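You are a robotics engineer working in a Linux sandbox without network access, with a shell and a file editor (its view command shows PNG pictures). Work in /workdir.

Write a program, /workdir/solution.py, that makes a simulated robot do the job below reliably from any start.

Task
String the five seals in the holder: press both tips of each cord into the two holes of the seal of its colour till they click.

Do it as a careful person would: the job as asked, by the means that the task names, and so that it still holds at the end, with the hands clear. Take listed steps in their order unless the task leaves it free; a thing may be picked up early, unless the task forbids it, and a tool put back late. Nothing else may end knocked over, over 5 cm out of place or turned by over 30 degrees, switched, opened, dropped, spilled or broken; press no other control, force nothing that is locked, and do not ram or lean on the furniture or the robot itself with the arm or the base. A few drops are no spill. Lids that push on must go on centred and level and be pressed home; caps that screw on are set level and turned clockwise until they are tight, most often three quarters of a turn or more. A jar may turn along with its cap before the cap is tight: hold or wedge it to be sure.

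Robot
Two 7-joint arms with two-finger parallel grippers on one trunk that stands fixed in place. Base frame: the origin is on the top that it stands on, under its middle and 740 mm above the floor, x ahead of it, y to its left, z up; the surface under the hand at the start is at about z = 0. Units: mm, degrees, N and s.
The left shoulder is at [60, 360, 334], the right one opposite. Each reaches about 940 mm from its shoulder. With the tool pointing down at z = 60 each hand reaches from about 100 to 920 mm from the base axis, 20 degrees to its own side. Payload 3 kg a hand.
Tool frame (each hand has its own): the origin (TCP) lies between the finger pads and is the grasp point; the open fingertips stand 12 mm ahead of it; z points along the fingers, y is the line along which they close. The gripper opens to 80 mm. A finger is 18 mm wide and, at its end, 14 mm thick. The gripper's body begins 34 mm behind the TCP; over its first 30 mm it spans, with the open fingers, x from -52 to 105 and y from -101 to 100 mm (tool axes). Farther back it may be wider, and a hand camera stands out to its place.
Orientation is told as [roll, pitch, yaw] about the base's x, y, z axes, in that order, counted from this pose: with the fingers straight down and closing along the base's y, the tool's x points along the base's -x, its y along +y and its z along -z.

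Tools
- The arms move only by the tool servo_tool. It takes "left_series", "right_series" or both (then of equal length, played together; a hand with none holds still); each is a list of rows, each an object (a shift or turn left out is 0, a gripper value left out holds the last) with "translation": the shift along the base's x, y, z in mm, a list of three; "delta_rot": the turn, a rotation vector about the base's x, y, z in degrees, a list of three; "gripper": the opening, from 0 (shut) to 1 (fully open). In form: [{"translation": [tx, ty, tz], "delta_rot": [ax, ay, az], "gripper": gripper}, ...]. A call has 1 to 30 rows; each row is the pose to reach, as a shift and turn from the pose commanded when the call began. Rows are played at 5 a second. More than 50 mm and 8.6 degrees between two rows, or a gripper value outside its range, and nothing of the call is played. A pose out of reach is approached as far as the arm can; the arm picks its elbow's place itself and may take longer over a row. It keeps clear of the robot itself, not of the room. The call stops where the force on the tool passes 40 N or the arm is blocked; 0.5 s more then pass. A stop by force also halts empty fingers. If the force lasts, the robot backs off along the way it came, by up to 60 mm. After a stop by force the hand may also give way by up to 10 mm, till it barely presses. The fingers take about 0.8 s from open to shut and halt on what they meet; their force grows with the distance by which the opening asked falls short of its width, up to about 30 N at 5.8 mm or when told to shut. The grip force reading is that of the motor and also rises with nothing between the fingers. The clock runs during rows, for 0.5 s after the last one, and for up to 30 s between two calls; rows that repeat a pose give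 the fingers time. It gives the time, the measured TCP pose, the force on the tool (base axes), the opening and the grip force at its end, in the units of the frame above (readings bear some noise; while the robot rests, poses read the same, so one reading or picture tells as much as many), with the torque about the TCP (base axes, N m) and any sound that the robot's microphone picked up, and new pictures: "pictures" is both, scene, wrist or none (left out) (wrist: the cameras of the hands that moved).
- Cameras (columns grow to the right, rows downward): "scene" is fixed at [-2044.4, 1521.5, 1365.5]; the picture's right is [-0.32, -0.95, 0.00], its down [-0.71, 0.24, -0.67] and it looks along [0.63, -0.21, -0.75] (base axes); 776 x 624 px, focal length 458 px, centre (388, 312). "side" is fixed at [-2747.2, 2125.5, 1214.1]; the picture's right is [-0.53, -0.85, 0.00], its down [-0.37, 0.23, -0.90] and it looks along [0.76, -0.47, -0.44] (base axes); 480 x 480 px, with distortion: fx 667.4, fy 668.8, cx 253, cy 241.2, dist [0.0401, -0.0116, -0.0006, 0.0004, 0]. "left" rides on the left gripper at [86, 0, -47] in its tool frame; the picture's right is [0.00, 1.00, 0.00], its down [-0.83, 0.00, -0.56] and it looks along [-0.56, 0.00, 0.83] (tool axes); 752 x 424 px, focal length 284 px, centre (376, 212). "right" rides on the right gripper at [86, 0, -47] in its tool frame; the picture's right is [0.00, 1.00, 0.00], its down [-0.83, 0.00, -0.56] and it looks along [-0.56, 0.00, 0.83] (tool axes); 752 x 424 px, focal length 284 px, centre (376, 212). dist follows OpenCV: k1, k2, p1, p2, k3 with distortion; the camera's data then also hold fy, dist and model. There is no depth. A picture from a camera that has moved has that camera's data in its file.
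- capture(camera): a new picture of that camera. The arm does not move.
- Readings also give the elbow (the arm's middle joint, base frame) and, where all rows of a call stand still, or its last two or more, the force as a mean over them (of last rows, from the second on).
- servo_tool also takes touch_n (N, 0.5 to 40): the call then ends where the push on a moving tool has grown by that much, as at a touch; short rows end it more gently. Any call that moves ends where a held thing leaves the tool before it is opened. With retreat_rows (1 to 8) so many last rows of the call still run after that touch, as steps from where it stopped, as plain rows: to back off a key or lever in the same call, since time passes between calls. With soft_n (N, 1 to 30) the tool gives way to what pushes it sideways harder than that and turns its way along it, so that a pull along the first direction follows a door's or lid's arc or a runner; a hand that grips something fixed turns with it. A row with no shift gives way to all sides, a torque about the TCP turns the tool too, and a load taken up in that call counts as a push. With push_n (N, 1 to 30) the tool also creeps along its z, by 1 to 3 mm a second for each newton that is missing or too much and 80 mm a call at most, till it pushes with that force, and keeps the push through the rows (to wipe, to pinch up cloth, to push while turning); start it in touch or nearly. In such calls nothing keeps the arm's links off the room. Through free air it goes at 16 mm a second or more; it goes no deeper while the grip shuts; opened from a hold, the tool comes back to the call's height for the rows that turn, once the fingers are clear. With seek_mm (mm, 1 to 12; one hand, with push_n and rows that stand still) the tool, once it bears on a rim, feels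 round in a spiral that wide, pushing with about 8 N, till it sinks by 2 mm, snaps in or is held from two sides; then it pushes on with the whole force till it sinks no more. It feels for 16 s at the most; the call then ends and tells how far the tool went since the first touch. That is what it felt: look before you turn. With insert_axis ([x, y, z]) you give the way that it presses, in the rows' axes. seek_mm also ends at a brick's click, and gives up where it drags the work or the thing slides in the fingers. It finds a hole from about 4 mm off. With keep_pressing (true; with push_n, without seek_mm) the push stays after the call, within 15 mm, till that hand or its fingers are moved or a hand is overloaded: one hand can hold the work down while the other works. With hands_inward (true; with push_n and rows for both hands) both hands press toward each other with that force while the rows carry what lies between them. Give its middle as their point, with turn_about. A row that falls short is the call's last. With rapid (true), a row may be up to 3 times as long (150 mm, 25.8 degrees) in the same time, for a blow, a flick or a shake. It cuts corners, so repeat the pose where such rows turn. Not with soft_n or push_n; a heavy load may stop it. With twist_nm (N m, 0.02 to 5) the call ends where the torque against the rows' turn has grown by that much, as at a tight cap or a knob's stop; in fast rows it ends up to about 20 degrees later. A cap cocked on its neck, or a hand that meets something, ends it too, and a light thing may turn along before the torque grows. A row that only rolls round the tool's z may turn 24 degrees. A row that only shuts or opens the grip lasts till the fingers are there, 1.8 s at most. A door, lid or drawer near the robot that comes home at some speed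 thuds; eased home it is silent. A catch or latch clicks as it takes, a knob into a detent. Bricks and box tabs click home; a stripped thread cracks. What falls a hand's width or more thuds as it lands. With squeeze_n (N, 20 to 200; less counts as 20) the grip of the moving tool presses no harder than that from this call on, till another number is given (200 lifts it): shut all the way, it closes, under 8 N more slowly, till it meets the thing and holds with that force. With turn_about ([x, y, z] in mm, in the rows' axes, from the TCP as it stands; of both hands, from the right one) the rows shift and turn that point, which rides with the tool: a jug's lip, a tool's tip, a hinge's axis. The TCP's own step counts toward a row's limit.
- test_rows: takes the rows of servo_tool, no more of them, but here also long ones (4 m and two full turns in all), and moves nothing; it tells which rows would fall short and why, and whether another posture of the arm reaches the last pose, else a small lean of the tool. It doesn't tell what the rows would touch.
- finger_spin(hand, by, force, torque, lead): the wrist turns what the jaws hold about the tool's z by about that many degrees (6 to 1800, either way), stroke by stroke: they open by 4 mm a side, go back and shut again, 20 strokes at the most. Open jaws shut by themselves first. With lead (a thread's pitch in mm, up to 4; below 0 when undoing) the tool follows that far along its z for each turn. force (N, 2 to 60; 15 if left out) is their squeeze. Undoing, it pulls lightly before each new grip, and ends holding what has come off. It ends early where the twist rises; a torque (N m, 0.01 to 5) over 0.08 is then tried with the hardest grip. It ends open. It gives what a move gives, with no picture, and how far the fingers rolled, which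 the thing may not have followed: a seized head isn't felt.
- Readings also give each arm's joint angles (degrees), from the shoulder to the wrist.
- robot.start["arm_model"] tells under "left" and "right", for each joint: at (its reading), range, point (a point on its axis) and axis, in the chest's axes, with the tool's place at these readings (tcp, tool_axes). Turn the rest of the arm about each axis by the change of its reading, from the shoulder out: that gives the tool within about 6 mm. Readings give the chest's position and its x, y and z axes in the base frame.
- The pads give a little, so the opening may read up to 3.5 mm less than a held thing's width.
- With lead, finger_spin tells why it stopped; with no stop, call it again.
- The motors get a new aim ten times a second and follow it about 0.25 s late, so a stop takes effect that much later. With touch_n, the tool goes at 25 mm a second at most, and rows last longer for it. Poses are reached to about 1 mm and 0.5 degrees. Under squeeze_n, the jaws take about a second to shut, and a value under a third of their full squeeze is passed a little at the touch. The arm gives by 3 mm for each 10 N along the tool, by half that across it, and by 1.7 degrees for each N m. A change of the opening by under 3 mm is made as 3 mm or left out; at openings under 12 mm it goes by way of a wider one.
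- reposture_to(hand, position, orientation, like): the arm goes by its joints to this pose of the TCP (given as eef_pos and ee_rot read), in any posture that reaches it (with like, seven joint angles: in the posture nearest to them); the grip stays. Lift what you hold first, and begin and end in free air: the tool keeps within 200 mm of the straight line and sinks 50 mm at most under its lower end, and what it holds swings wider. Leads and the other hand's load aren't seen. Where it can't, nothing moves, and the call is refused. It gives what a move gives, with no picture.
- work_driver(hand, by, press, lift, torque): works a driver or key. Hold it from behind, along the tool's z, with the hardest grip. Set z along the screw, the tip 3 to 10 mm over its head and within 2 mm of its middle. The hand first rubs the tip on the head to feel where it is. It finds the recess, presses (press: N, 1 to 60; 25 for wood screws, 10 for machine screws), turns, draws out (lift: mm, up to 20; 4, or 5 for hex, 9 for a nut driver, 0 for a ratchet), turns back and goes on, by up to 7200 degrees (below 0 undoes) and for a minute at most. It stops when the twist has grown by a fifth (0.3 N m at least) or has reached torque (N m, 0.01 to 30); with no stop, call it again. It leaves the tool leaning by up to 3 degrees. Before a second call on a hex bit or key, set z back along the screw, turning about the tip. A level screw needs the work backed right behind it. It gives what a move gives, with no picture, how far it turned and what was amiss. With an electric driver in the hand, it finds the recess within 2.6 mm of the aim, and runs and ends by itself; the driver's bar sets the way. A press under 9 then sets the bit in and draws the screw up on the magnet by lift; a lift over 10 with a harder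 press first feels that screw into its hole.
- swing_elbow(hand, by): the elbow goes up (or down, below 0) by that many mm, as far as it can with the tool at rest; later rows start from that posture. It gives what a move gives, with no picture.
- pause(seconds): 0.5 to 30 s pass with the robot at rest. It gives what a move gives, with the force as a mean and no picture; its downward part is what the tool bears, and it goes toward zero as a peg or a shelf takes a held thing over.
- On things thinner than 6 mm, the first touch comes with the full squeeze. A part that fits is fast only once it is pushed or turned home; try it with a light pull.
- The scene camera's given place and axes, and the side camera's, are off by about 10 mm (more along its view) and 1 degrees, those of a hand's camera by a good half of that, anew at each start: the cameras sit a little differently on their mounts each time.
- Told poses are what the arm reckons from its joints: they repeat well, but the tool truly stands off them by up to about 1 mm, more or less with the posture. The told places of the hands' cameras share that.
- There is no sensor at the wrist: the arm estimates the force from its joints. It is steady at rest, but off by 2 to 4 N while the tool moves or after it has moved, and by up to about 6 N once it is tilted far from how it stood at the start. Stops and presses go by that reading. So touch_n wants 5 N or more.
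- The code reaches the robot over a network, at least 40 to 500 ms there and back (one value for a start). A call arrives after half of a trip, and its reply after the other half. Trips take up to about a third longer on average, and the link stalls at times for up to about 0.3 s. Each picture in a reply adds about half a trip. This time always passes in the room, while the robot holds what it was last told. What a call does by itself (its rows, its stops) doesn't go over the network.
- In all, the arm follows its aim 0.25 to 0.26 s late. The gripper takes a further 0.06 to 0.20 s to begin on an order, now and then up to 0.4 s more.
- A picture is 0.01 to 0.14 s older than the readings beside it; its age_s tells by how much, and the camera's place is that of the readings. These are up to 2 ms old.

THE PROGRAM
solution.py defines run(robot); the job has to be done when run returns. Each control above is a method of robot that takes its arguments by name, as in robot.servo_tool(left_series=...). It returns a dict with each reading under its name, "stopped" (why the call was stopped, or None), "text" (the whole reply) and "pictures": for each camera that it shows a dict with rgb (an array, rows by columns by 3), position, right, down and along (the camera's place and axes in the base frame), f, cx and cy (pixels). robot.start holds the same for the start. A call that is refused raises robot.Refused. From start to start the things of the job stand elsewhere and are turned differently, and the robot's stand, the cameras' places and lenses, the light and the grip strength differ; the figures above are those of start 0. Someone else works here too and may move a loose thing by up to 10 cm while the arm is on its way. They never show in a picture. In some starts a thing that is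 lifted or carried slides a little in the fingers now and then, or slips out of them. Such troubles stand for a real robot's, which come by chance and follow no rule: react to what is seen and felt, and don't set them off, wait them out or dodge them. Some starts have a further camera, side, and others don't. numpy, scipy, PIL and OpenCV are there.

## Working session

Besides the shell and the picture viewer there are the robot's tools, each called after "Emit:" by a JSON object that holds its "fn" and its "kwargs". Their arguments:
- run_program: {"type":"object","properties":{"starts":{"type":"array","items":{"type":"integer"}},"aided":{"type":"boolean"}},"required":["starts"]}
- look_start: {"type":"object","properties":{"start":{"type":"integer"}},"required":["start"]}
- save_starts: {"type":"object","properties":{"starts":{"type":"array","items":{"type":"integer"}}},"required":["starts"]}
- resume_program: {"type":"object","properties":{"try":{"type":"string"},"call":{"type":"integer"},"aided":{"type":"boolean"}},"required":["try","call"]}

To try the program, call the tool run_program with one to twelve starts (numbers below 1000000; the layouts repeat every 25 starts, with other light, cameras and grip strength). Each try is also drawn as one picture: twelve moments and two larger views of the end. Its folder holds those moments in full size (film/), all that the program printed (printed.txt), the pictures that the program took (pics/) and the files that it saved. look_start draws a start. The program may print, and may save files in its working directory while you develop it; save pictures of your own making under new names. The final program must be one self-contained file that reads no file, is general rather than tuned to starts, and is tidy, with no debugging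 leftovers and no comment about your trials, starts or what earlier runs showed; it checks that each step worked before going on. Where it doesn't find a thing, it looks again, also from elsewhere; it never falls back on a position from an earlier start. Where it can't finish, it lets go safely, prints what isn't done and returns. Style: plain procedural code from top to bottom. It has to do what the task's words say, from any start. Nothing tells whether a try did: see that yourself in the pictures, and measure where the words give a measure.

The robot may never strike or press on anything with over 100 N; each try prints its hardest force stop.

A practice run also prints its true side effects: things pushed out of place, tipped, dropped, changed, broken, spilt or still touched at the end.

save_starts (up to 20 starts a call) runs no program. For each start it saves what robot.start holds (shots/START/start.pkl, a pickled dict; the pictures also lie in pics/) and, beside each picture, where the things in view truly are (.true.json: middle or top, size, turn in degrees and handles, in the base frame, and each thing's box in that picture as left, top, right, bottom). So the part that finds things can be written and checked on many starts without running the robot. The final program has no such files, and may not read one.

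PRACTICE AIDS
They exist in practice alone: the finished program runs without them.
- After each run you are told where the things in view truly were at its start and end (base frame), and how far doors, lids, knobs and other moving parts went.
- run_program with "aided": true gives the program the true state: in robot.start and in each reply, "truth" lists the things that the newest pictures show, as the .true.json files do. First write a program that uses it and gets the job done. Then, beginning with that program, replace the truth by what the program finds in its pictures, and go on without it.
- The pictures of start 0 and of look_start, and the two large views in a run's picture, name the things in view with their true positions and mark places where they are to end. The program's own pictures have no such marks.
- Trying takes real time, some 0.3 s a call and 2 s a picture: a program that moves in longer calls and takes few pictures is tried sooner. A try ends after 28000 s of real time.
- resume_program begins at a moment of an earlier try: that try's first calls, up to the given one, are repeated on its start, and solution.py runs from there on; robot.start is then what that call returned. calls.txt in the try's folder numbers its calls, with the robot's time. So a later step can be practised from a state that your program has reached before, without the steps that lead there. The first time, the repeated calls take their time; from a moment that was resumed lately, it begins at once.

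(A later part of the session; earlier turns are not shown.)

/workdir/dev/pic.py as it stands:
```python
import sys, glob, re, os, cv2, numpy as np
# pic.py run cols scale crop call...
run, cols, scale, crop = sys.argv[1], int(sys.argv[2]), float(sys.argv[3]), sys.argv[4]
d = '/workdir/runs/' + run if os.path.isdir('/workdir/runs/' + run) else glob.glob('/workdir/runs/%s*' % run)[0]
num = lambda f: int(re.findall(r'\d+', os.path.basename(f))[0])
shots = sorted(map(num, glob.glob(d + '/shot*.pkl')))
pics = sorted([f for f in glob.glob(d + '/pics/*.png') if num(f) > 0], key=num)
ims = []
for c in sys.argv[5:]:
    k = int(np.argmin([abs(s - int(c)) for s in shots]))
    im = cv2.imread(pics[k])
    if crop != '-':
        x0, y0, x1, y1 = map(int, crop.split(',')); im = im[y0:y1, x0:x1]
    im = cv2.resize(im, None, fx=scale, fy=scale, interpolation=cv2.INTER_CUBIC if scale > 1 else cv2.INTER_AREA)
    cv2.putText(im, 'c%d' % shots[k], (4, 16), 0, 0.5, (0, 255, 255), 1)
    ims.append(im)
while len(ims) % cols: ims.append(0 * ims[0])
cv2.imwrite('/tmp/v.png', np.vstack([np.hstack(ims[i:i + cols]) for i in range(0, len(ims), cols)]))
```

```bash
cd /workdir && cat src/40_camera.py src/45_tips.py
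```

```text
# ---------------------------------------------------------------- pictures

def new_shot(picture, place, axes, opening, mount):
    """A picture in colours that count from the bench's grey, with the tool pose that it was taken from."""
    rgb = np.asarray(picture['rgb'], np.float32)
    sample = rgb[::4, ::4].reshape(-1, 3) + 1
    light = sample.mean(1, keepdims=True)
    rgb = rgb / (np.median(sample / light, 0) * np.median(light))
    return SimpleNamespace(rgb=rgb, place=place, axes=axes, mount=mount, opening=opening,
                           f=picture['f'], middle=np.array([picture['cx'], picture['cy']]) - 0.5)


def look(job, hand):
    note(job, job.robot.pause(seconds=0.5))
    picture = job.robot.capture(camera=hand)['pictures'][hand]
    job.last_shot[hand] = new_shot(picture, *pose(job, hand), job.now[hand + '_opening'], job.mount[hand])
    return job.last_shot[hand]


def camera_of(shot):
    """Place and axes of a shot's camera; mount holds the shift and turn by which it sits off its told place."""
    eye = shot.place + shot.axes @ (CAMERA_PLACE + shot.mount[:3])
    return eye, shot.axes @ CAMERA_AXES @ rot(shot.mount[3:])


def pixels_of(shot, points):
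    eye, axes = camera_of(shot)
    local = (points - eye) @ axes
    return shot.middle + shot.f * local[..., :2] / np.maximum(local[..., 2:], 1e-3)


def across_view(shot, point):
    return unit(np.cross(UP, point - camera_of(shot)[0]))


def in_sight(shot):
    """The mask of the pixels that the fingers do not cover."""
    mask = np.ones(shot.rgb.shape[:2], np.uint8)
    for side in (1, -1):
        for part in FINGER_OUTLINE:
            corners = np.array([(x, side * (shot.opening / 2 + y), z) for half, y, z in part for x in (-half, half)])
            pixels = pixels_of(shot, shot.place + corners @ shot.axes.T)
            cv2.fillConvexPoly(mask, cv2.convexHull(np.int32(np.round(pixels))), 0)
    return mask


def level_grid(middle, half, height, step):
    x, y = (np.arange(-h, h + step / 2, step) + m for m, h in zip(middle[:2], half))
    return np.stack(np.broadcast_arrays(x[:, None], y[None, :], float(height)), -1)


def sampled(shot, picture, points):
    """The values of a picture, or of a map made from it, at a grid of points in the room."""
    pixels = np.float32(np.clip(pixels_of(shot, points), -9, 9999))
    return cv2.remap(picture, pixels[..., 0], pixels[..., 1], cv2.INTER_LINEAR)


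def disc(radius, step, hollow=-9.0):
    n = int(radius / step) + 1
    r = step * np.hypot(*np.mgrid[-n:n + 1, -n:n + 1])
    weight = np.clip((radius - r) / step + 0.5, 0, 1) * np.clip((r - hollow) / step + 0.5, 0, 1)
    return np.float32(weight / weight.sum())


def peaks(score, least, apart):
    top = (score >= cv2.dilate(score, np.ones((2 * apart + 1,) * 2))) & (score > least)
    found = np.argwhere(top)
    return found[np.argsort(-score[top])]


# ---------------------------------------------------------------- seals

def holes_in(shot, middle, half):
    """The dark round spots at the height of the seals' tops within some area."""
    step = 0.5
    grid = level_grid(middle, half, SEAL_TOP, step)
    value = sampled(shot, shot.rgb * in_sight(shot)[..., None], grid).max(2)
    inner = cv2.filter2D(value, -1, disc(1.6, step))
    soft = cv2.GaussianBlur(value, (0, 0), 1.2)
    around = np.min([np.roll(soft, np.int32(np.round(heading(a)[:2] * 4.1 / step)), (0, 1)) for a in range(0, 360, 30)], 0)
    depth = cv2.GaussianBlur(cv2.filter2D(value, -1, disc(3.8, step, 2.6)) - cv2.filter2D(value, -1, disc(2.6, step)), (0, 0), 1)
    holes = []
    for i, j in peaks(np.float32(depth * (around > 1.2 * inner + 0.08)), 0.05, 6)[:60]:
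        patch = depth[i - 1:i + 2, j - 1:j + 2]
        if patch.shape == (3, 3):
            slip = [(p[2] - p[0]) / max(4 * p[1] - 2 * p[0] - 2 * p[2], 1e-6) for p in (patch[:, 1], patch[1])]
            holes.append(grid[i, j] + step * np.append(np.clip(slip, -1, 1), 0))
    return holes


def colour_name(rgb):
    tint = rgb / rgb.sum()
    return min(COLOURS, key=lambda colour: np.linalg.norm(tint - TINTS[colour]))


def seals_in(shot, middle, half):
    """The seals that show both their holes, each as the two holes' places, by colour."""
    holes = holes_in(shot, middle, half)
    best = {}
    for a in holes:
        for b in holes:
            if b[1] - a[1] > HOLE_OFFSET and abs(np.linalg.norm(b - a) / (2 * HOLE_OFFSET) - 1) < 0.12:
                across = np.cross(UP, unit(b - a))
                between = np.array([[a + t * (b - a) + s * across for t in (0.25, 0.4, 0.5, 0.6, 0.75)] for s in (-2, 0, 2)])
                beside = np.array([[(a + b) / 2 + s * across for s in (-10, 10)]])
                top, off = sampled(shot, shot.rgb, between).reshape(-1, 3), sampled(shot, shot.rgb, beside)
                value = top.max(1)
                flaw = value.std() / value.mean() + 0.3 * off.max(2).min() / value.mean()
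                colour = colour_name(top.mean(0))
                if flaw < best.get(colour, (0.3,))[0]:
                    best[colour] = flaw, np.array([a, b])
    return {colour: pair for colour, (_, pair) in best.items()}


def fit_mount(shots, sightings):
    """Finds how a camera sits on its hand from the holes seen in differently turned shots; gives the holes."""
    mount = shots[0].mount
    colours = [colour for colour in COLOURS if any(colour in seen for seen in sightings)]
    first = [np.median([seen[colour] for seen in sightings if colour in seen], 0) for colour in colours]
    marks = [(shot, colours.index(colour), pixels_of(shot, pair))
             for shot, seen in zip(shots, sightings) for colour, pair in seen.items()]

    def holes_of(x):
        return np.dstack([x[7:].reshape(-1, 2, 2), np.full((len(colours), 2), SEAL_TOP + x[6])])

    def misfit(x):
        mount[:] = x[:6]
        holes = holes_of(x)
        return np.concatenate([x[:7] / MOUNT_SPREAD] + [(pixels_of(shot, holes[k]) - seen).ravel() / 0.6 for shot, k, seen in marks])

    x = np.concatenate([mount, [0], np.array(first)[..., :2].ravel()])
    for loss in ('soft_l1', 'cauchy'):
        x = least_squares(misfit, x, loss=loss, f_scale=3).x
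    error = np.abs(misfit(x)[7:]).reshape(-1, 4).max(1) * 0.6
    return dict(zip(colours, holes_of(x))), error


# ---------------------------------------------------------------- the chart

def chart_points(foot, azimuth, across, up):
    """Places on the chart's board; foot and azimuth may be stacks."""
    back, side = heading(azimuth)[..., None, :], heading(azimuth + 90)[..., None, :]
    slope = np.sin(np.radians(CHART_LEAN)) * back + np.cos(np.radians(CHART_LEAN)) * UP
    return foot[..., None, :] + np.asarray(across)[:, None] * side + np.asarray(up)[:, None] * slope


def find_chart(shots, front):
    """The middle of the chart's lower edge and the way that it leans, from its bright outline, or None."""
    n, half = 14, CHART_WIDTH / 2
    rim = np.array([(a, 0, 0, 1) for a in np.linspace(8 - half, half - 8, 2 * n)]
                   + [(s * half, u, -s, 0) for s in (1, -1) for u in np.linspace(10, 130, n)])
    lights = [in_sight(shot) * (9 + np.log(np.maximum(cv2.GaussianBlur(shot.rgb.min(2), (0, 0), 1), 1))) for shot in shots]

    def contrast(guess, reach):
        total = 0
        for shot, light in zip(shots, lights):
            inside, outside = (sampled(shot, light, chart_points(guess * [1, 1, 0], guess[:, 2], *(rim[:, :2] + r * rim[:, 2:]).T))
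                               for r in (reach, -reach))
            total += np.where(np.minimum(inside, outside) > 8.9, np.clip(inside - outside, -0.3, 0.3), 0).mean(1)
        return total / len(shots)

    guess = np.mgrid[front:500:7, -300:301:8, -40:41:3].reshape(3, -1).T.astype(float)
    score = np.concatenate([contrast(part, 6) for part in np.array_split(guess, 12)])
    guess = guess[score.argmax()] + np.mgrid[-8:9:2, -10:11:2, -4:5].reshape(3, -1).T
    score = contrast(guess, 3)
    best = guess[score.argmax()]
    return (best * [1, 1, 0], best[2]) if score.max() > 0.08 else None


# ---------------------------------------------------------------- cords and tips

def inks(rgb, ground):
    """How much of each cord's colour, and of brass, the pixels hold; ground is the brightness around them."""
    light = rgb.mean(-1)
    chroma = (rgb - light[..., None]) / (3 * light[..., None] + 0.3)
    hues = np.float32([TINTS[colour] for colour in COLOURS[:4]]) - np.float32(1 / 3)
    amount = chroma @ np.float32(unit(hues)).T
    nearest = amount.argmax(-1)
    ink = {colour: np.clip(1.7 * amount[..., k] / np.linalg.norm(hues[k]) - 0.25, 0, 1) * (nearest == k)
           for k, colour in enumerate(COLOURS[:4])}
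    ink['brass'] = np.clip(amount[..., 1] / 0.09 - 0.25, 0, 1) * (nearest == 1)
    ink['white'] = np.clip((light / (ground + 0.05) - 1.15) / 0.55, 0, 1) * np.clip(2.5 - amount.max(-1) / 0.03, 0, 1)
    return ink


def ground_of(light):
    return cv2.medianBlur(np.uint8(np.clip(100 * light, 0, 255)), 31) / np.float32(100)


def hidden_by(shot, solids, mask):
    """Clears the pixels of a mask that some boxes cover."""
    signs = np.mgrid[-1:2:2, -1:2:2, -1:2:2].reshape(3, -1).T
    eye, view = camera_of(shot)
    for centre, axes, half, _ in solids:
        corners = centre + (signs * half) @ axes.T
        if ((corners - eye) @ view[:, 2]).min() > 5:
            cv2.fillConvexPoly(mask, cv2.convexHull(np.int32(np.round(pixels_of(shot, corners)))), 0)
    return mask


def ink_maps(shot, grid, screens):
    """The inks on a level grid with a step of 1 mm, leaving out what lies behind the fingers or some boxes."""
    rgb = sampled(shot, shot.rgb, grid)
    seen = sampled(shot, np.float32(hidden_by(shot, screens, in_sight(shot))), grid) > 0.99
    ground = ground_of(np.where(seen, rgb.mean(2), 1))
    return {name: np.float32(ink * seen) for name, ink in inks(rgb, ground).items()}


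def best_match(ink, grid, colour, cell):
    """Where near a cell, and how turned, the pattern of a tip fits the inks best."""
    along, across, of_colour, of_brass = np.float32(TIP_MARKS).T
    trials = np.mgrid[-5:9, -1:2, 0:360:10].reshape(3, -1).T
    ahead, aside = heading(trials[:, 2])[:, None, :2], heading(trials[:, 2] + 90)[:, None, :2]
    spots = np.float32(cell + (trials[:, :1] + along)[..., None] * ahead + (trials[:, 1:2] + across)[..., None] * aside)
    score = (cv2.remap(ink[colour], spots[..., 1], spots[..., 0], cv2.INTER_LINEAR) @ of_colour
             + cv2.remap(ink['brass'], spots[..., 1], spots[..., 0], cv2.INTER_LINEAR) @ of_brass)
    t, s, azimuth = trials[score.argmax()]
    centre = grid[tuple(cell)] + t * heading(azimuth) + s * heading(azimuth + 90)
    return SimpleNamespace(colour=colour, centre=centre, way=heading(azimuth), score=score.max())


def tips_on(ink, grid, colour):
    """The tips of one colour on a map of inks, the likeliest first."""
    cells, kept = peaks(cv2.GaussianBlur(ink[colour], (0, 0), 2.8), 0.5, 3)[:40], []
    for tip in sorted((best_match(ink, grid, colour, cell) for cell in cells), key=lambda tip: -tip.score):
        if tip.score > 0.7 and all(np.linalg.norm(barrel_of(tip) - barrel_of(other)) > 7 for other in kept):
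            kept.append(tip)
    return kept


def thin_lines(shot):
    """For each colour, a map of the thin lines of it in a shot."""
    ink, brush = inks(shot.rgb, ground_of(shot.rgb.mean(2))), np.uint8(disc(3.2, 1) > 0)
    return {colour: cv2.GaussianBlur(cv2.morphologyEx(np.float32(ink[colour]), cv2.MORPH_TOPHAT, brush) * in_sight(shot), (0, 0), 1)
            for colour in COLOURS}


def cord_at(shots, colour, points):
    """How plainly some shots, all but one of them and three at least, show a cord at a grid of points in the room."""
    values = np.array([sampled(shot, shot.lines[colour], points) for shot in shots])
    return values.sum(0) * ((values > 0.2).sum(0) >= max(len(shots) - 1, 3))


def stretches_in(shots, colour, middle, solids):
    """The straight stretches of a cord round a place and clear of some solids, told like tips, each with the cords that crowd it."""
    for shot in shots:
        shot.lines = thin_lines(shot)
    room = middle * [1, 1, 0] + np.mgrid[-70:70:1.5, -70:70:1.5, 1:90:1.5].reshape(3, -1, 60).T
    others = np.vstack([room[cord_at(shots, other, room) > 0] for other in COLOURS if other != colour])
    plainness = cord_at(shots, colour, room)
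    cloud = room[plainness > 0][np.argsort(-plainness[plainness > 0])]
    ways = np.array([direction(azimuth, pitch) for azimuth in range(0, 180, 8) for pitch in range(-88, 89, 8)])
    pixels = np.array([pixels_of(shot, cloud) for shot in shots])
    left, explained, stretches = distance_to(solids, cloud) > 0, False, []
    while left.any():
        centre = cloud[left.argmax()]
        lines = cord_at(shots, colour, centre + ways[:, None] * np.arange(-8, 9, 2)[:, None])
        way, line = ways[lines.mean(1).argmax()], lines[lines.mean(1).argmax()]
        if line.mean() > 0.7 * line.max():
            astray = np.linalg.norm(np.cross(cloud - centre, way), axis=1) > 4 + np.linalg.norm(cloud - centre, axis=1) / 2
            stretches.append(SimpleNamespace(colour=colour, centre=centre, way=way, crowd=np.vstack([others, cloud[astray][::5]])))
        explained |= np.linalg.norm(pixels - pixels[:, [left.argmax()]], axis=2) < 7
        left &= (np.linalg.norm(cloud - centre, axis=1) > 7) & (explained.sum(0) < 2)
    return stretches


def barrel_of(tip):
    return tip.centre - 3 * tip.way


def outline_gap(shot, pixels, centre, way, profile):
    """How far pixels lie outside the picture of a round, convex part of a tip."""
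    fan = heading(np.arange(0, 360, 15.0))[:, :2]
    side = unit(np.cross(way, [0.01, 0.02, 1]))
    ring = fan @ [side, np.cross(way, side)]
    outline = pixels_of(shot, np.concatenate([centre + t * way + r * ring for t, r in profile]))
    ahead = unit(outline[-len(fan):].mean(0) - outline[:len(fan)].mean(0))
    normals = (fan @ [ahead, ahead[::-1] * [-1, 1]]).T
    return (pixels @ normals - (outline @ normals).max(0)).max(1)


def patch_round(shot, centre, way, profile):
    """The visible pixels within the picture of a round body, with their inks."""
    rows, columns = np.nonzero(in_sight(shot))
    pixels = np.stack([columns, rows], 1)
    pixels = pixels[np.abs(pixels - pixels_of(shot, centre)).max(1) < 100]
    pixels = pixels[outline_gap(shot, pixels, centre, way, profile) < 0]
    if len(pixels) < 100:
        raise Setback('the tip is out of sight')
    rgb = shot.rgb[pixels[:, 1], pixels[:, 0]]
    return SimpleNamespace(shot=shot, pixels=pixels, ink=inks(rgb, np.percentile(rgb.mean(1), 40)))


def covered_by(patch, centre, way):
    """How far a tip's barrel and its pin would cover each pixel of a patch."""
    barrel, pin = (0.5 - 0.5 * np.tanh(outline_gap(patch.shot, patch.pixels, centre, way, profile))
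                   for profile in (BARREL_PROFILE, PIN_PROFILE))
    return barrel, pin * (1 - barrel)


def mismatch(patch, colour, centre, way):
    barrel, pin = covered_by(patch, centre, way)
    if colour == 'gold':
        return barrel + 0.7 * pin - patch.ink['gold']
    return np.concatenate([barrel - patch.ink[colour], 0.7 * (pin - patch.ink['brass'])])


def direction(azimuth, pitch):
    return np.cos(np.radians(pitch)) * heading(azimuth) + np.sin(np.radians(pitch)) * UP


def fit_tip(shots, tip):
    """Refines the place and direction of a tip till its outline fits some shots."""
    x = np.append(tip.centre, [azimuth_of(tip.way), 0])
    for _ in range(2):
        patches = [patch_round(shot, x[:3], direction(*x[3:]), [(-13, 7), (-9, 9), (8, 9), (19, 5)]) for shot in shots]

        def misfit(x):
            return np.concatenate([mismatch(patch, tip.colour, x[:3], direction(*x[3:])) for patch in patches] + [x[4:] / 20])

        x = least_squares(misfit, x, x_scale=[1, 1, 1, 5, 5], loss='soft_l1', f_scale=0.4, max_nfev=20).x
    return SimpleNamespace(colour=tip.colour, centre=x[:3], way=direction(*x[3:]))


def lowest_of(centre, way):
    """The height of the lowest point of a tip."""
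    return centre[2] + min(t * way[2] - r * np.hypot(*way[:2]) for t, r in BARREL_PROFILE + PIN_PROFILE)


def slide_in(shots, held):
    """How far a held tip has slid along itself and aside, from the edges that all of some shots show round its pin."""
    step = 0.25
    t, s = np.mgrid[-4:25:step, -7:7:step]
    points = held.centre + t[..., None] * held.way + s[..., None] * np.array([0, 1, 0])
    views = [sampled(shot, shot.rgb, shot.place + points @ shot.axes.T) for shot in shots]
    slopes = np.array([np.gradient(cv2.GaussianBlur(np.log(view + 0.15), (0, 0), 1), step, axis=(0, 1)) for view in views])
    along, across = np.minimum(np.linalg.norm(slopes, axis=-1), 0.6).min(0)
    brass = np.min([inks(view, 1)['brass'] for view in views], 0)
    slides = np.mgrid[-7:7.1:step, -2:2.1:step].reshape(2, -1).T

    def mean_at(values, marks):
        cells = np.int32(np.round((slides[:, None] + [(a, k * b) for a, b in marks for k in (1, -1)] - [t[0, 0], s[0, 0]]) / step))
        return values[cells[..., 0], cells[..., 1]].mean(1)

    pin = mean_at(brass, [(a, 0.6) for a in (6.5, 8, 9.5, 11, 12.5)])
    score = (mean_at(across, [(a, PIN_RADIUS) for a in (6.5, 8, 9.5, 11)] + [(12.5, 1.4), (13.7, 0.9), (3.5, 4), (4.5, 4)])
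             + mean_at(along, [(TIP_SHOULDER, 2.6), (TIP_SHOULDER, 3.3), (TIP_END, 0)]) * 0.6
             + pin * 0.4 - np.linalg.norm(slides, axis=1) * 0.01)
    return slides[score.argmax()], pin[score.argmax()]


def standing_fits(shot, hole):
    """How well the edges in a low shot fit a tip that is home in a hole, and one that stands out of it."""
    step = 0.25
    up, aside = np.mgrid[-4:34:step, -10:10:step]
    view = sampled(shot, shot.rgb, hole + up[..., None] * UP + aside[..., None] * across_view(shot, hole))
    rise, run = np.gradient(cv2.GaussianBlur(np.log(view + 0.15), (0, 0), 1), step, axis=(0, 1))
    lift, shift, lean = np.mgrid[-0.5:8.1:0.5, -2.5:2.6:step, -0.06:0.07:0.03]
    taper = TIP_SHOULDER - TIP_TAPER
    marks = [(height, BARREL_RADIUS, 0) for height in (1.5, 2.5, 3.5, 5, 7, 9, 11, 12, 13)]
    marks += [(taper + t, BARREL_RADIUS - 0.37 * t, 20) for t in range(1, 6)] + [(-0.7, radius, 90) for radius in (2, 3.2)]
    fit = 0
    for (height, radius, slant), side in product(marks, (1, -1)):
        out, high = heading(slant)[:2] * [side, 1]
        across, along = (np.linalg.norm(slope, axis=-1) + 0.01 for slope in (out * run + high * rise, out * rise - high * run))
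        row, column = np.int32(np.round([(lift + height - up[0, 0]) / step, (shift + lean * height + side * radius - aside[0, 0]) / step]))
        fit = fit + (np.maximum(across - along, 0) / np.sqrt(across))[row, column] / (2 * len(marks))
    return fit[lift <= 1.5].max(), fit[lift >= 3].max()


def crossing(a, b, through_a, through_b):
    """Where two lines of sight come nearest each other, and how near."""
    u, v = unit(through_a - a), unit(through_b - b)
    s, t = np.linalg.lstsq(np.stack([u, -v], 1), b - a, rcond=None)[0]
    return (a + s * u + b + t * v) / 2, np.linalg.norm(a + s * u - b - t * v)
```

```bash
cd /workdir && cat src/50_survey.py; python3 dev/pic.py 022_start135 2 2 280,150,480,424 373 382 424 465
```

```text
# ---------------------------------------------------------------- finding the things

def look_from(job, hand, target, azimuth, lean, distance):
    """A shot of a target from about the given side, or None where the arm cannot get there."""
    for less_lean, farther in ((0, 0), (8, 20), (16, 50)):
        place, axes = view_pose(target, azimuth, lean - less_lean, distance + farther)
        q = best_posture(hand, place, axes, surroundings(job, hand), job.now[hand + '_opening'], joints(job, hand))
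        if q is not None:
            try:
                travel(job, hand, q)
                return look(job, hand)
            except Setback as setback:
                log('view failed', setback)  #D
                continue
    return None


def shots_round(job, target):
    """Shots of a target from sides that differ well, first from where the holder does not hide it."""
    outward, sights = azimuth_of((target - job.holder) @ job.back * job.back), []
    for turn, lean in ROUND_VIEWS:
        if all(leaning(outward + turn, lean) @ CAMERA_GAZE @ sight < 0.92 for sight in sights):
            shot = look_from(job, job.hand, target, outward + turn, lean, 200)
            if shot:
                sights.append(shot.axes @ CAMERA_GAZE)
                yield shot


def park(job, hand):
    if np.linalg.norm(pose(job, hand)[0] - tool_pose(hand, PARKED)[0]) > 20:
        travel(job, hand, PARKED)


def take_turn(job, hand):
    """The arms work one at a time, as the room between them is small."""
    park(job, OTHER[hand])
    job.hand = hand


def place_holder(job):
    """Sets the holder's line and solids from the seals found so far."""
    middles = np.array(sorted((holes.mean(0) for holes in job.holes.values()), key=lambda middle: middle[1]))
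    job.along = unit((middles[-1] - middles[0]) * [1, 1, 0])
    job.back = np.cross(job.along, UP)
    job.holder = (middles[0] + middles[-1]) / 2 * [1, 1, 0]
    job.frame = np.stack([job.back, job.along, UP], 1)
    unknown = max(2 * SEAL_PITCH - np.linalg.norm(middles[-1] - middles[0]) / 2, 0)
    length = HOLDER_HALF[1] + unknown
    pockets = [middles[0] + k * SEAL_PITCH * job.along for k in range(-4, 5)]
    job.things['holder'] = [box(job.holder + HOLDER_HALF[2] * UP, [HOLDER_HALF[0], length, HOLDER_HALF[2]], job.frame)]
    job.things['seals'] = [box(pocket - 12 * UP, [SEAL_HALF[0] + 1.5, SEAL_HALF[1] + 1.5, 12], job.frame)
                           for pocket in pockets if abs((pocket - job.holder) @ job.along) < length]


def calibrate(job, hand):
    """Looks at the seals from several sides to learn where they are and how this hand's camera sits."""
    take_turn(job, hand)
    set_fingers(job, hand, NARROW)
    shots, sightings, target = [], [], np.append(MAP_MIDDLE, 0)
    for azimuth, lean, distance, beyond in CALIBRATION_VIEWS:
        shot = look_from(job, hand, target + [beyond, 0, 0], -SIDE[hand] * azimuth, lean, distance)
        seen = seals_in(shot, target, (50 if shots else 140, 380)) if shot else {}
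        if len(seen) >= 2:
            shots.append(shot)
            sightings.append(seen)
            target = np.median([holes.mean(0) for holes in sightings[0].values()], 0) * [1, 0.5, 0.5]
        if len(shots) >= 4:
            holes, error = fit_mount(shots, sightings)
            log('mount', hand, job.mount[hand], np.sort(error)[[len(error) // 2, -1]], [len(s) for s in sightings])  #D
            if np.percentile(error, 80) < 1.5:
                job.holes.update(holes)
                place_holder(job)
                return shots
    raise Setback('the seals were not found')


def place_chart(job, shots):
    chart = find_chart(shots, job.holder[0] + HOLDER_HALF[0])
    log('chart', chart)  #D
    if chart:
        job.things['chart'] = chart_solids(chart[0] - 6 * heading(chart[1]), chart[1], CHART_WIDTH / 2 + 8)
        job.board = job.things['chart'][:1]


def screens(job):
    """Boxes round the bright or coloured things that could be mistaken for cords."""
    feet = [box(shoulder(hand) * [1, 1, 0] + [-40, 0, 15], [112, 92, 15]) for hand in HANDS]
    standing = [box(job.holes[colour][k] + 10 * UP, [5, 5, 11]) for colour in job.holes for k in job.filled[colour]]
    return job.things['seals'] + job.board + feet + standing


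def tips_in(job, shot, colours, grid):
    ink = ink_maps(shot, grid, screens(job))
    found = {colour: tips_on(ink, grid, colour) for colour in colours}
    for tip in sum(found.values(), []):
        tip.shot, tip.eye = shot, camera_of(shot)[0]
    return found, ink


def onto_holder(job, tip):
    """Moves a tip up along its line of sight where the holder hides the bench."""
    raised = tip.centre + (tip.eye - tip.centre) * 2 * HOLDER_HALF[2] / (tip.eye[2] - tip.centre[2])
    if distance_to(job.things['holder'], raised) < BARREL_RADIUS + 2:
        tip.centre = raised
    return tip


def check_seals(job, shot):
    """Adds the seals that were hidden so far, and notes the holes that are seen although they should be filled."""
    for colour, holes in seals_in(shot, job.holder, (40, 380)).items():
        job.holes.setdefault(colour, holes)
    spots = holes_in(shot, job.holder, (40, 380))
    job.gaping = {(colour, k) for colour, holes in job.holes.items() for k in job.filled[colour]
                  if any(np.linalg.norm(spot - holes[k]) < 4.5 for spot in spots)}


def survey(job, colours):
    """Maps the cords and their loose tips from above, and from more sides while a tip of some colours is missing."""
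    job.tips = {colour: [] for colour in COLOURS}
    for number, (ahead, aside, azimuth, lean, distance) in enumerate(SURVEY_VIEWS):
        target = np.array([job.holder[0] + ahead, aside, 0])
        shot = look_from(job, job.hand, target, -SIDE[job.hand] * azimuth, lean, distance)
        if shot is None:
            continue
        if number == 0:
            check_seals(job, shot)
        found, ink = tips_in(job, shot, COLOURS, job.grid)
        if number == 0 or job.ink is None:
            job.ink = ink
        if number == 0: log('open', ' '.join(''.join('oX.-'[(k in job.filled[c]) + 2 * (not any(np.linalg.norm(p - job.holes[c][k]) < 4 for p in holes_in(shot, job.holes[c][k], (10, 10))))] for k in (0, 1)) for c in job.holes))  #D
        for colour, tips in job.tips.items():
            for tip in found[colour]:
                is_new = all(np.linalg.norm(tip.centre - known.centre) > 7 + 12 * number for known in tips)
                if tip.score > 1.15 and is_new and len(tips) + len(job.filled[colour]) < 2:
                    tips.append(onto_holder(job, tip))
        if all(len(job.tips[colour]) + len(job.filled[colour]) == 2 for colour in colours):
            break
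    log('survey', number, ' '.join(c[:2] + ''.join('(%d,%d,%d)' % (*t.centre[:2], azimuth_of(t.way)) for t in job.tips[c]) for c in colours))  #D


def can_rest_at(job, place):
    return -4 < place[2] < (70 if abs((place - job.holder) @ job.back) < 45 else 15)


def settled(tip, eye):
    """Levels a measured tip that is nearly level, and moves one that nearly lies on the bench there along the line of sight."""
    if abs(tip.way[2] + 0.02) < 0.09:
        tip.way = unit(tip.way * [1, 1, 0])
    above_bench, sight = lowest_of(tip.centre, tip.way), tip.centre - eye
    if above_bench < 5:
        tip.centre = tip.centre - sight * above_bench / sight[2]
    return tip


def locate_tip(job, shots, tip):
    """Measures a tip in the first two of some shots that agree on it; None if there are no such."""
    grid, earlier = level_grid(tip.centre, (70, 70), tip.centre[2], 1), []
    for shot in shots:
        seen, pairs = tips_in(job, shot, [tip.colour], grid)[0][tip.colour], []
        for a, b in product(earlier, seen):
            centre, miss = crossing(a.eye, b.eye, a.centre, b.centre)
            astray = np.linalg.norm(np.cross(centre - tip.centre, unit(tip.centre - tip.eye)))
            agree = miss < 5 and a.way @ b.way > 0.3 and a.score + b.score > 2 and unit(a.eye - centre) @ unit(b.eye - centre) < 0.99
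            if agree and astray < 20 and can_rest_at(job, centre):
                pairs.append(SimpleNamespace(colour=tip.colour, centre=centre, way=unit(a.way + b.way),
                                             shots=[a.shot, b.shot], eye=(a.eye + b.eye) / 2))
        if pairs:
            pair = min(pairs, key=lambda pair: np.linalg.norm(pair.centre - tip.centre))
            found = fit_tip(pair.shots, pair)
            log('fit', found.centre, round(azimuth_of(found.way)), round(np.degrees(np.arcsin(found.way[2]))), truth(job, found))  #D
            if can_rest_at(job, found.centre):
                return settled(found, pair.eye)
        earlier += seen
    return None


def handles_on_cord(job, colour):
    """Looks round for stretches to take a cord by: low ones, near a loose tip if one is seen, and facing it."""
    tips = job.tips[colour]
    tip = tips[job.dice.integers(len(tips))] if tips else None
    densest = cv2.GaussianBlur(job.ink[colour], (0, 0), 20).argmax()
    target = tip.centre if tip else job.grid.reshape(-1, 3)[densest]
    shots = list(islice(shots_round(job, np.append(target[:2], 15)), 5))
    if len(shots) < 3:
        raise Setback(f'there is no room to look at the {colour} cord')
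    tip = tip and (locate_tip(job, shots, tip) or tip)
    body = [rod(tip.centre + TIP_TAIL * tip.way, tip.centre + TIP_SHOULDER * tip.way, 14)] if tip else []
    stretches = stretches_in(shots, colour, target, screens(job) + body)
    for stretch in stretches:
        toward = tip.centre + TIP_TAIL * tip.way - stretch.centre if tip else -15 * (job.back + UP)
        stretch.way *= np.copysign(1, stretch.way @ toward)
        stretch.cost = np.linalg.norm(toward) / 10 + stretch.centre[2] / 20
    log('stretches', len(shots), [(s.centre.round().tolist(), round(s.cost, 1)) for s in sorted(stretches, key=lambda s: s.cost)[:8]])  #D
    return [stretch for stretch in stretches if stretch.cost < 8 and (stretch.centre[2] < 55 or stretch.cost < 6)]


def check_held(job, shots):
    """Finds the pin of the held tip in some shots, and follows it where it has slid in the fingers."""
    held = job.held
    (along, aside), brass = slide_in(shots, held)
    held.centre = held.centre + along * held.way + [0, aside, 0]
    log('held', along, aside, 'brass %.2f' % brass, truth(job, SimpleNamespace(colour=held.colour, centre=shots[-1].place + shots[-1].axes @ held.centre)))  #D
    if brass < 0.6:
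        raise Setback(f'the {held.colour} tip sits badly in the fingers')


def seal_shift(job, shot, colour):
    """How far aside a seal, which has play in its pocket, stands in a level shot, by the edges of its two ends."""
    step, middle = 0.2, job.holes[colour].mean(0)
    across, level = across_view(shot, middle), job.frame[:, :2]
    end = level @ (np.sign(across @ level) * (SEAL_HALF - SEAL_ROUNDING)) + SEAL_ROUNDING * across
    shifts = np.arange(-3.4, 3.5, step)
    score = -0.05 * shifts ** 2 - (np.abs(shifts) > 2.5)
    for side in (1, -1):
        points = middle + side * end - np.outer(np.arange(3, 20), UP) + shifts[:, None, None] * across
        view = cv2.GaussianBlur(np.log(sampled(shot, shot.rgb, points) + 0.15), (0, 0), 1.5)
        score += np.sqrt(np.linalg.norm(np.gradient(view, step, axis=0), axis=-1)).mean(1)
    log('holes', middle, '%.1f' % shifts[score.argmax()], truth(job, colour))  #D
    return shifts[score.argmax()] * across


def low_views(job, colour):
    """The ways to look at a seal from a little above its top, the best first."""
    middle, plans = job.holes[colour].mean(0), []
    for distance, lean, hand in product((145, 125), (-62, -48), HANDS):
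        for behind, swing in product((1, -1), (-42, -22, 0, 22, 42)):
            azimuth = azimuth_of(behind * job.back) + swing
            axes = leaning(azimuth, lean)
            place = middle + distance * direction(azimuth, 10) - axes @ CAMERA_PLACE
            plan = reach(job, hand, place, axes, NARROW, PICK_LIFT, 8)
            if plan:
                plan.merit += distance / 3 - lean / 3 + 12 * (hand == job.hand) + job.dice.uniform(0, 6)
                plans.append(plan)
    return sorted(plans, key=lambda plan: -plan.merit)


def low_shots(job, plan):
    """Shots from a plan's place and from beside it, so that a cord does not hide the same thing in both."""
    take_turn(job, plan.hand)
    set_fingers(job, plan.hand, 0)
    travel(job, plan.hand, plan.hover)
    glide_freely(job, plan.hand, plan.place, plan.axes)
    shots = [look(job, plan.hand)]
    beside = (plan.place + aside * plan.axes[:, 1] for aside in (25, -25))
    for place in islice((place for place in beside if can_glide(job, plan.hand, place, plan.axes)), 1):
        glide(job, plan.hand, place)
        shots.append(look(job, plan.hand))
    glide(job, plan.hand, plan.place + plan.lift)
    return shots


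def side_fits(job, colour):
    """For each filled hole of a seal, how well a tip that is home fits, and one that is not; in doubt, from more sides."""
    shots, sides, fits = [], [], {}
    for plan in low_views(job, colour):
        if len(sides) < 3 and all(plan.axes[:, 1] @ side < 0.97 for side in sides):
            sides.append(plan.axes[:, 1])
            with suppress(Setback):
                shots += low_shots(job, plan)
                fits = {k: np.mean([standing_fits(shot, job.holes[colour][k]) for shot in shots], 0) for k in job.filled[colour]}
                log('gaps', colour, plan.hand, round(azimuth_of(plan.axes[:, 0])), round(plan.place[2]), len(shots), [(fit.round(2).tolist(), truth(job, SimpleNamespace(colour=colour, centre=job.holes[colour][k] + 5.5 * UP))[5:-18]) for k, fit in fits.items()])  #D
                if all(max(home, out) > TIP_FIT and abs(out - home - PROUD_LEAD) > 0.08 for home, out in fits.values()):
                    break
    return fits
```

View /tmp/v.png

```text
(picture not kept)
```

```bash
cd /workdir && ls runs/022_start140/pics | awk -F_ '$1+0>=742 && $1+0<=768' | grep png; sed -n 744,760p runs/022_start140/calls.txt | cut -c1-260; python3 dev/pic.py 022_start140 2 1 - 744 750 753 760
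```

```text
743_right.png
756_right.png
759_right.png
763_right.png
766_right.png
744 988.8 s capture
745 991.2 s servo_tool
746 995.6 s reposture_to
747 996.9 s reposture_to
748 998.5 s reposture_to
749 999.7 s pause
750 999.9 s capture
751 1001.8 s servo_tool
752 1003.0 s pause
753 1003.2 s capture
754 1005.8 s reposture_to
755 1006.9 s servo_tool
756 1008.0 s servo_tool
757 1009.7 s reposture_to
758 1011.2 s reposture_to
759 1012.4 s pause
760 1012.6 s capture
```

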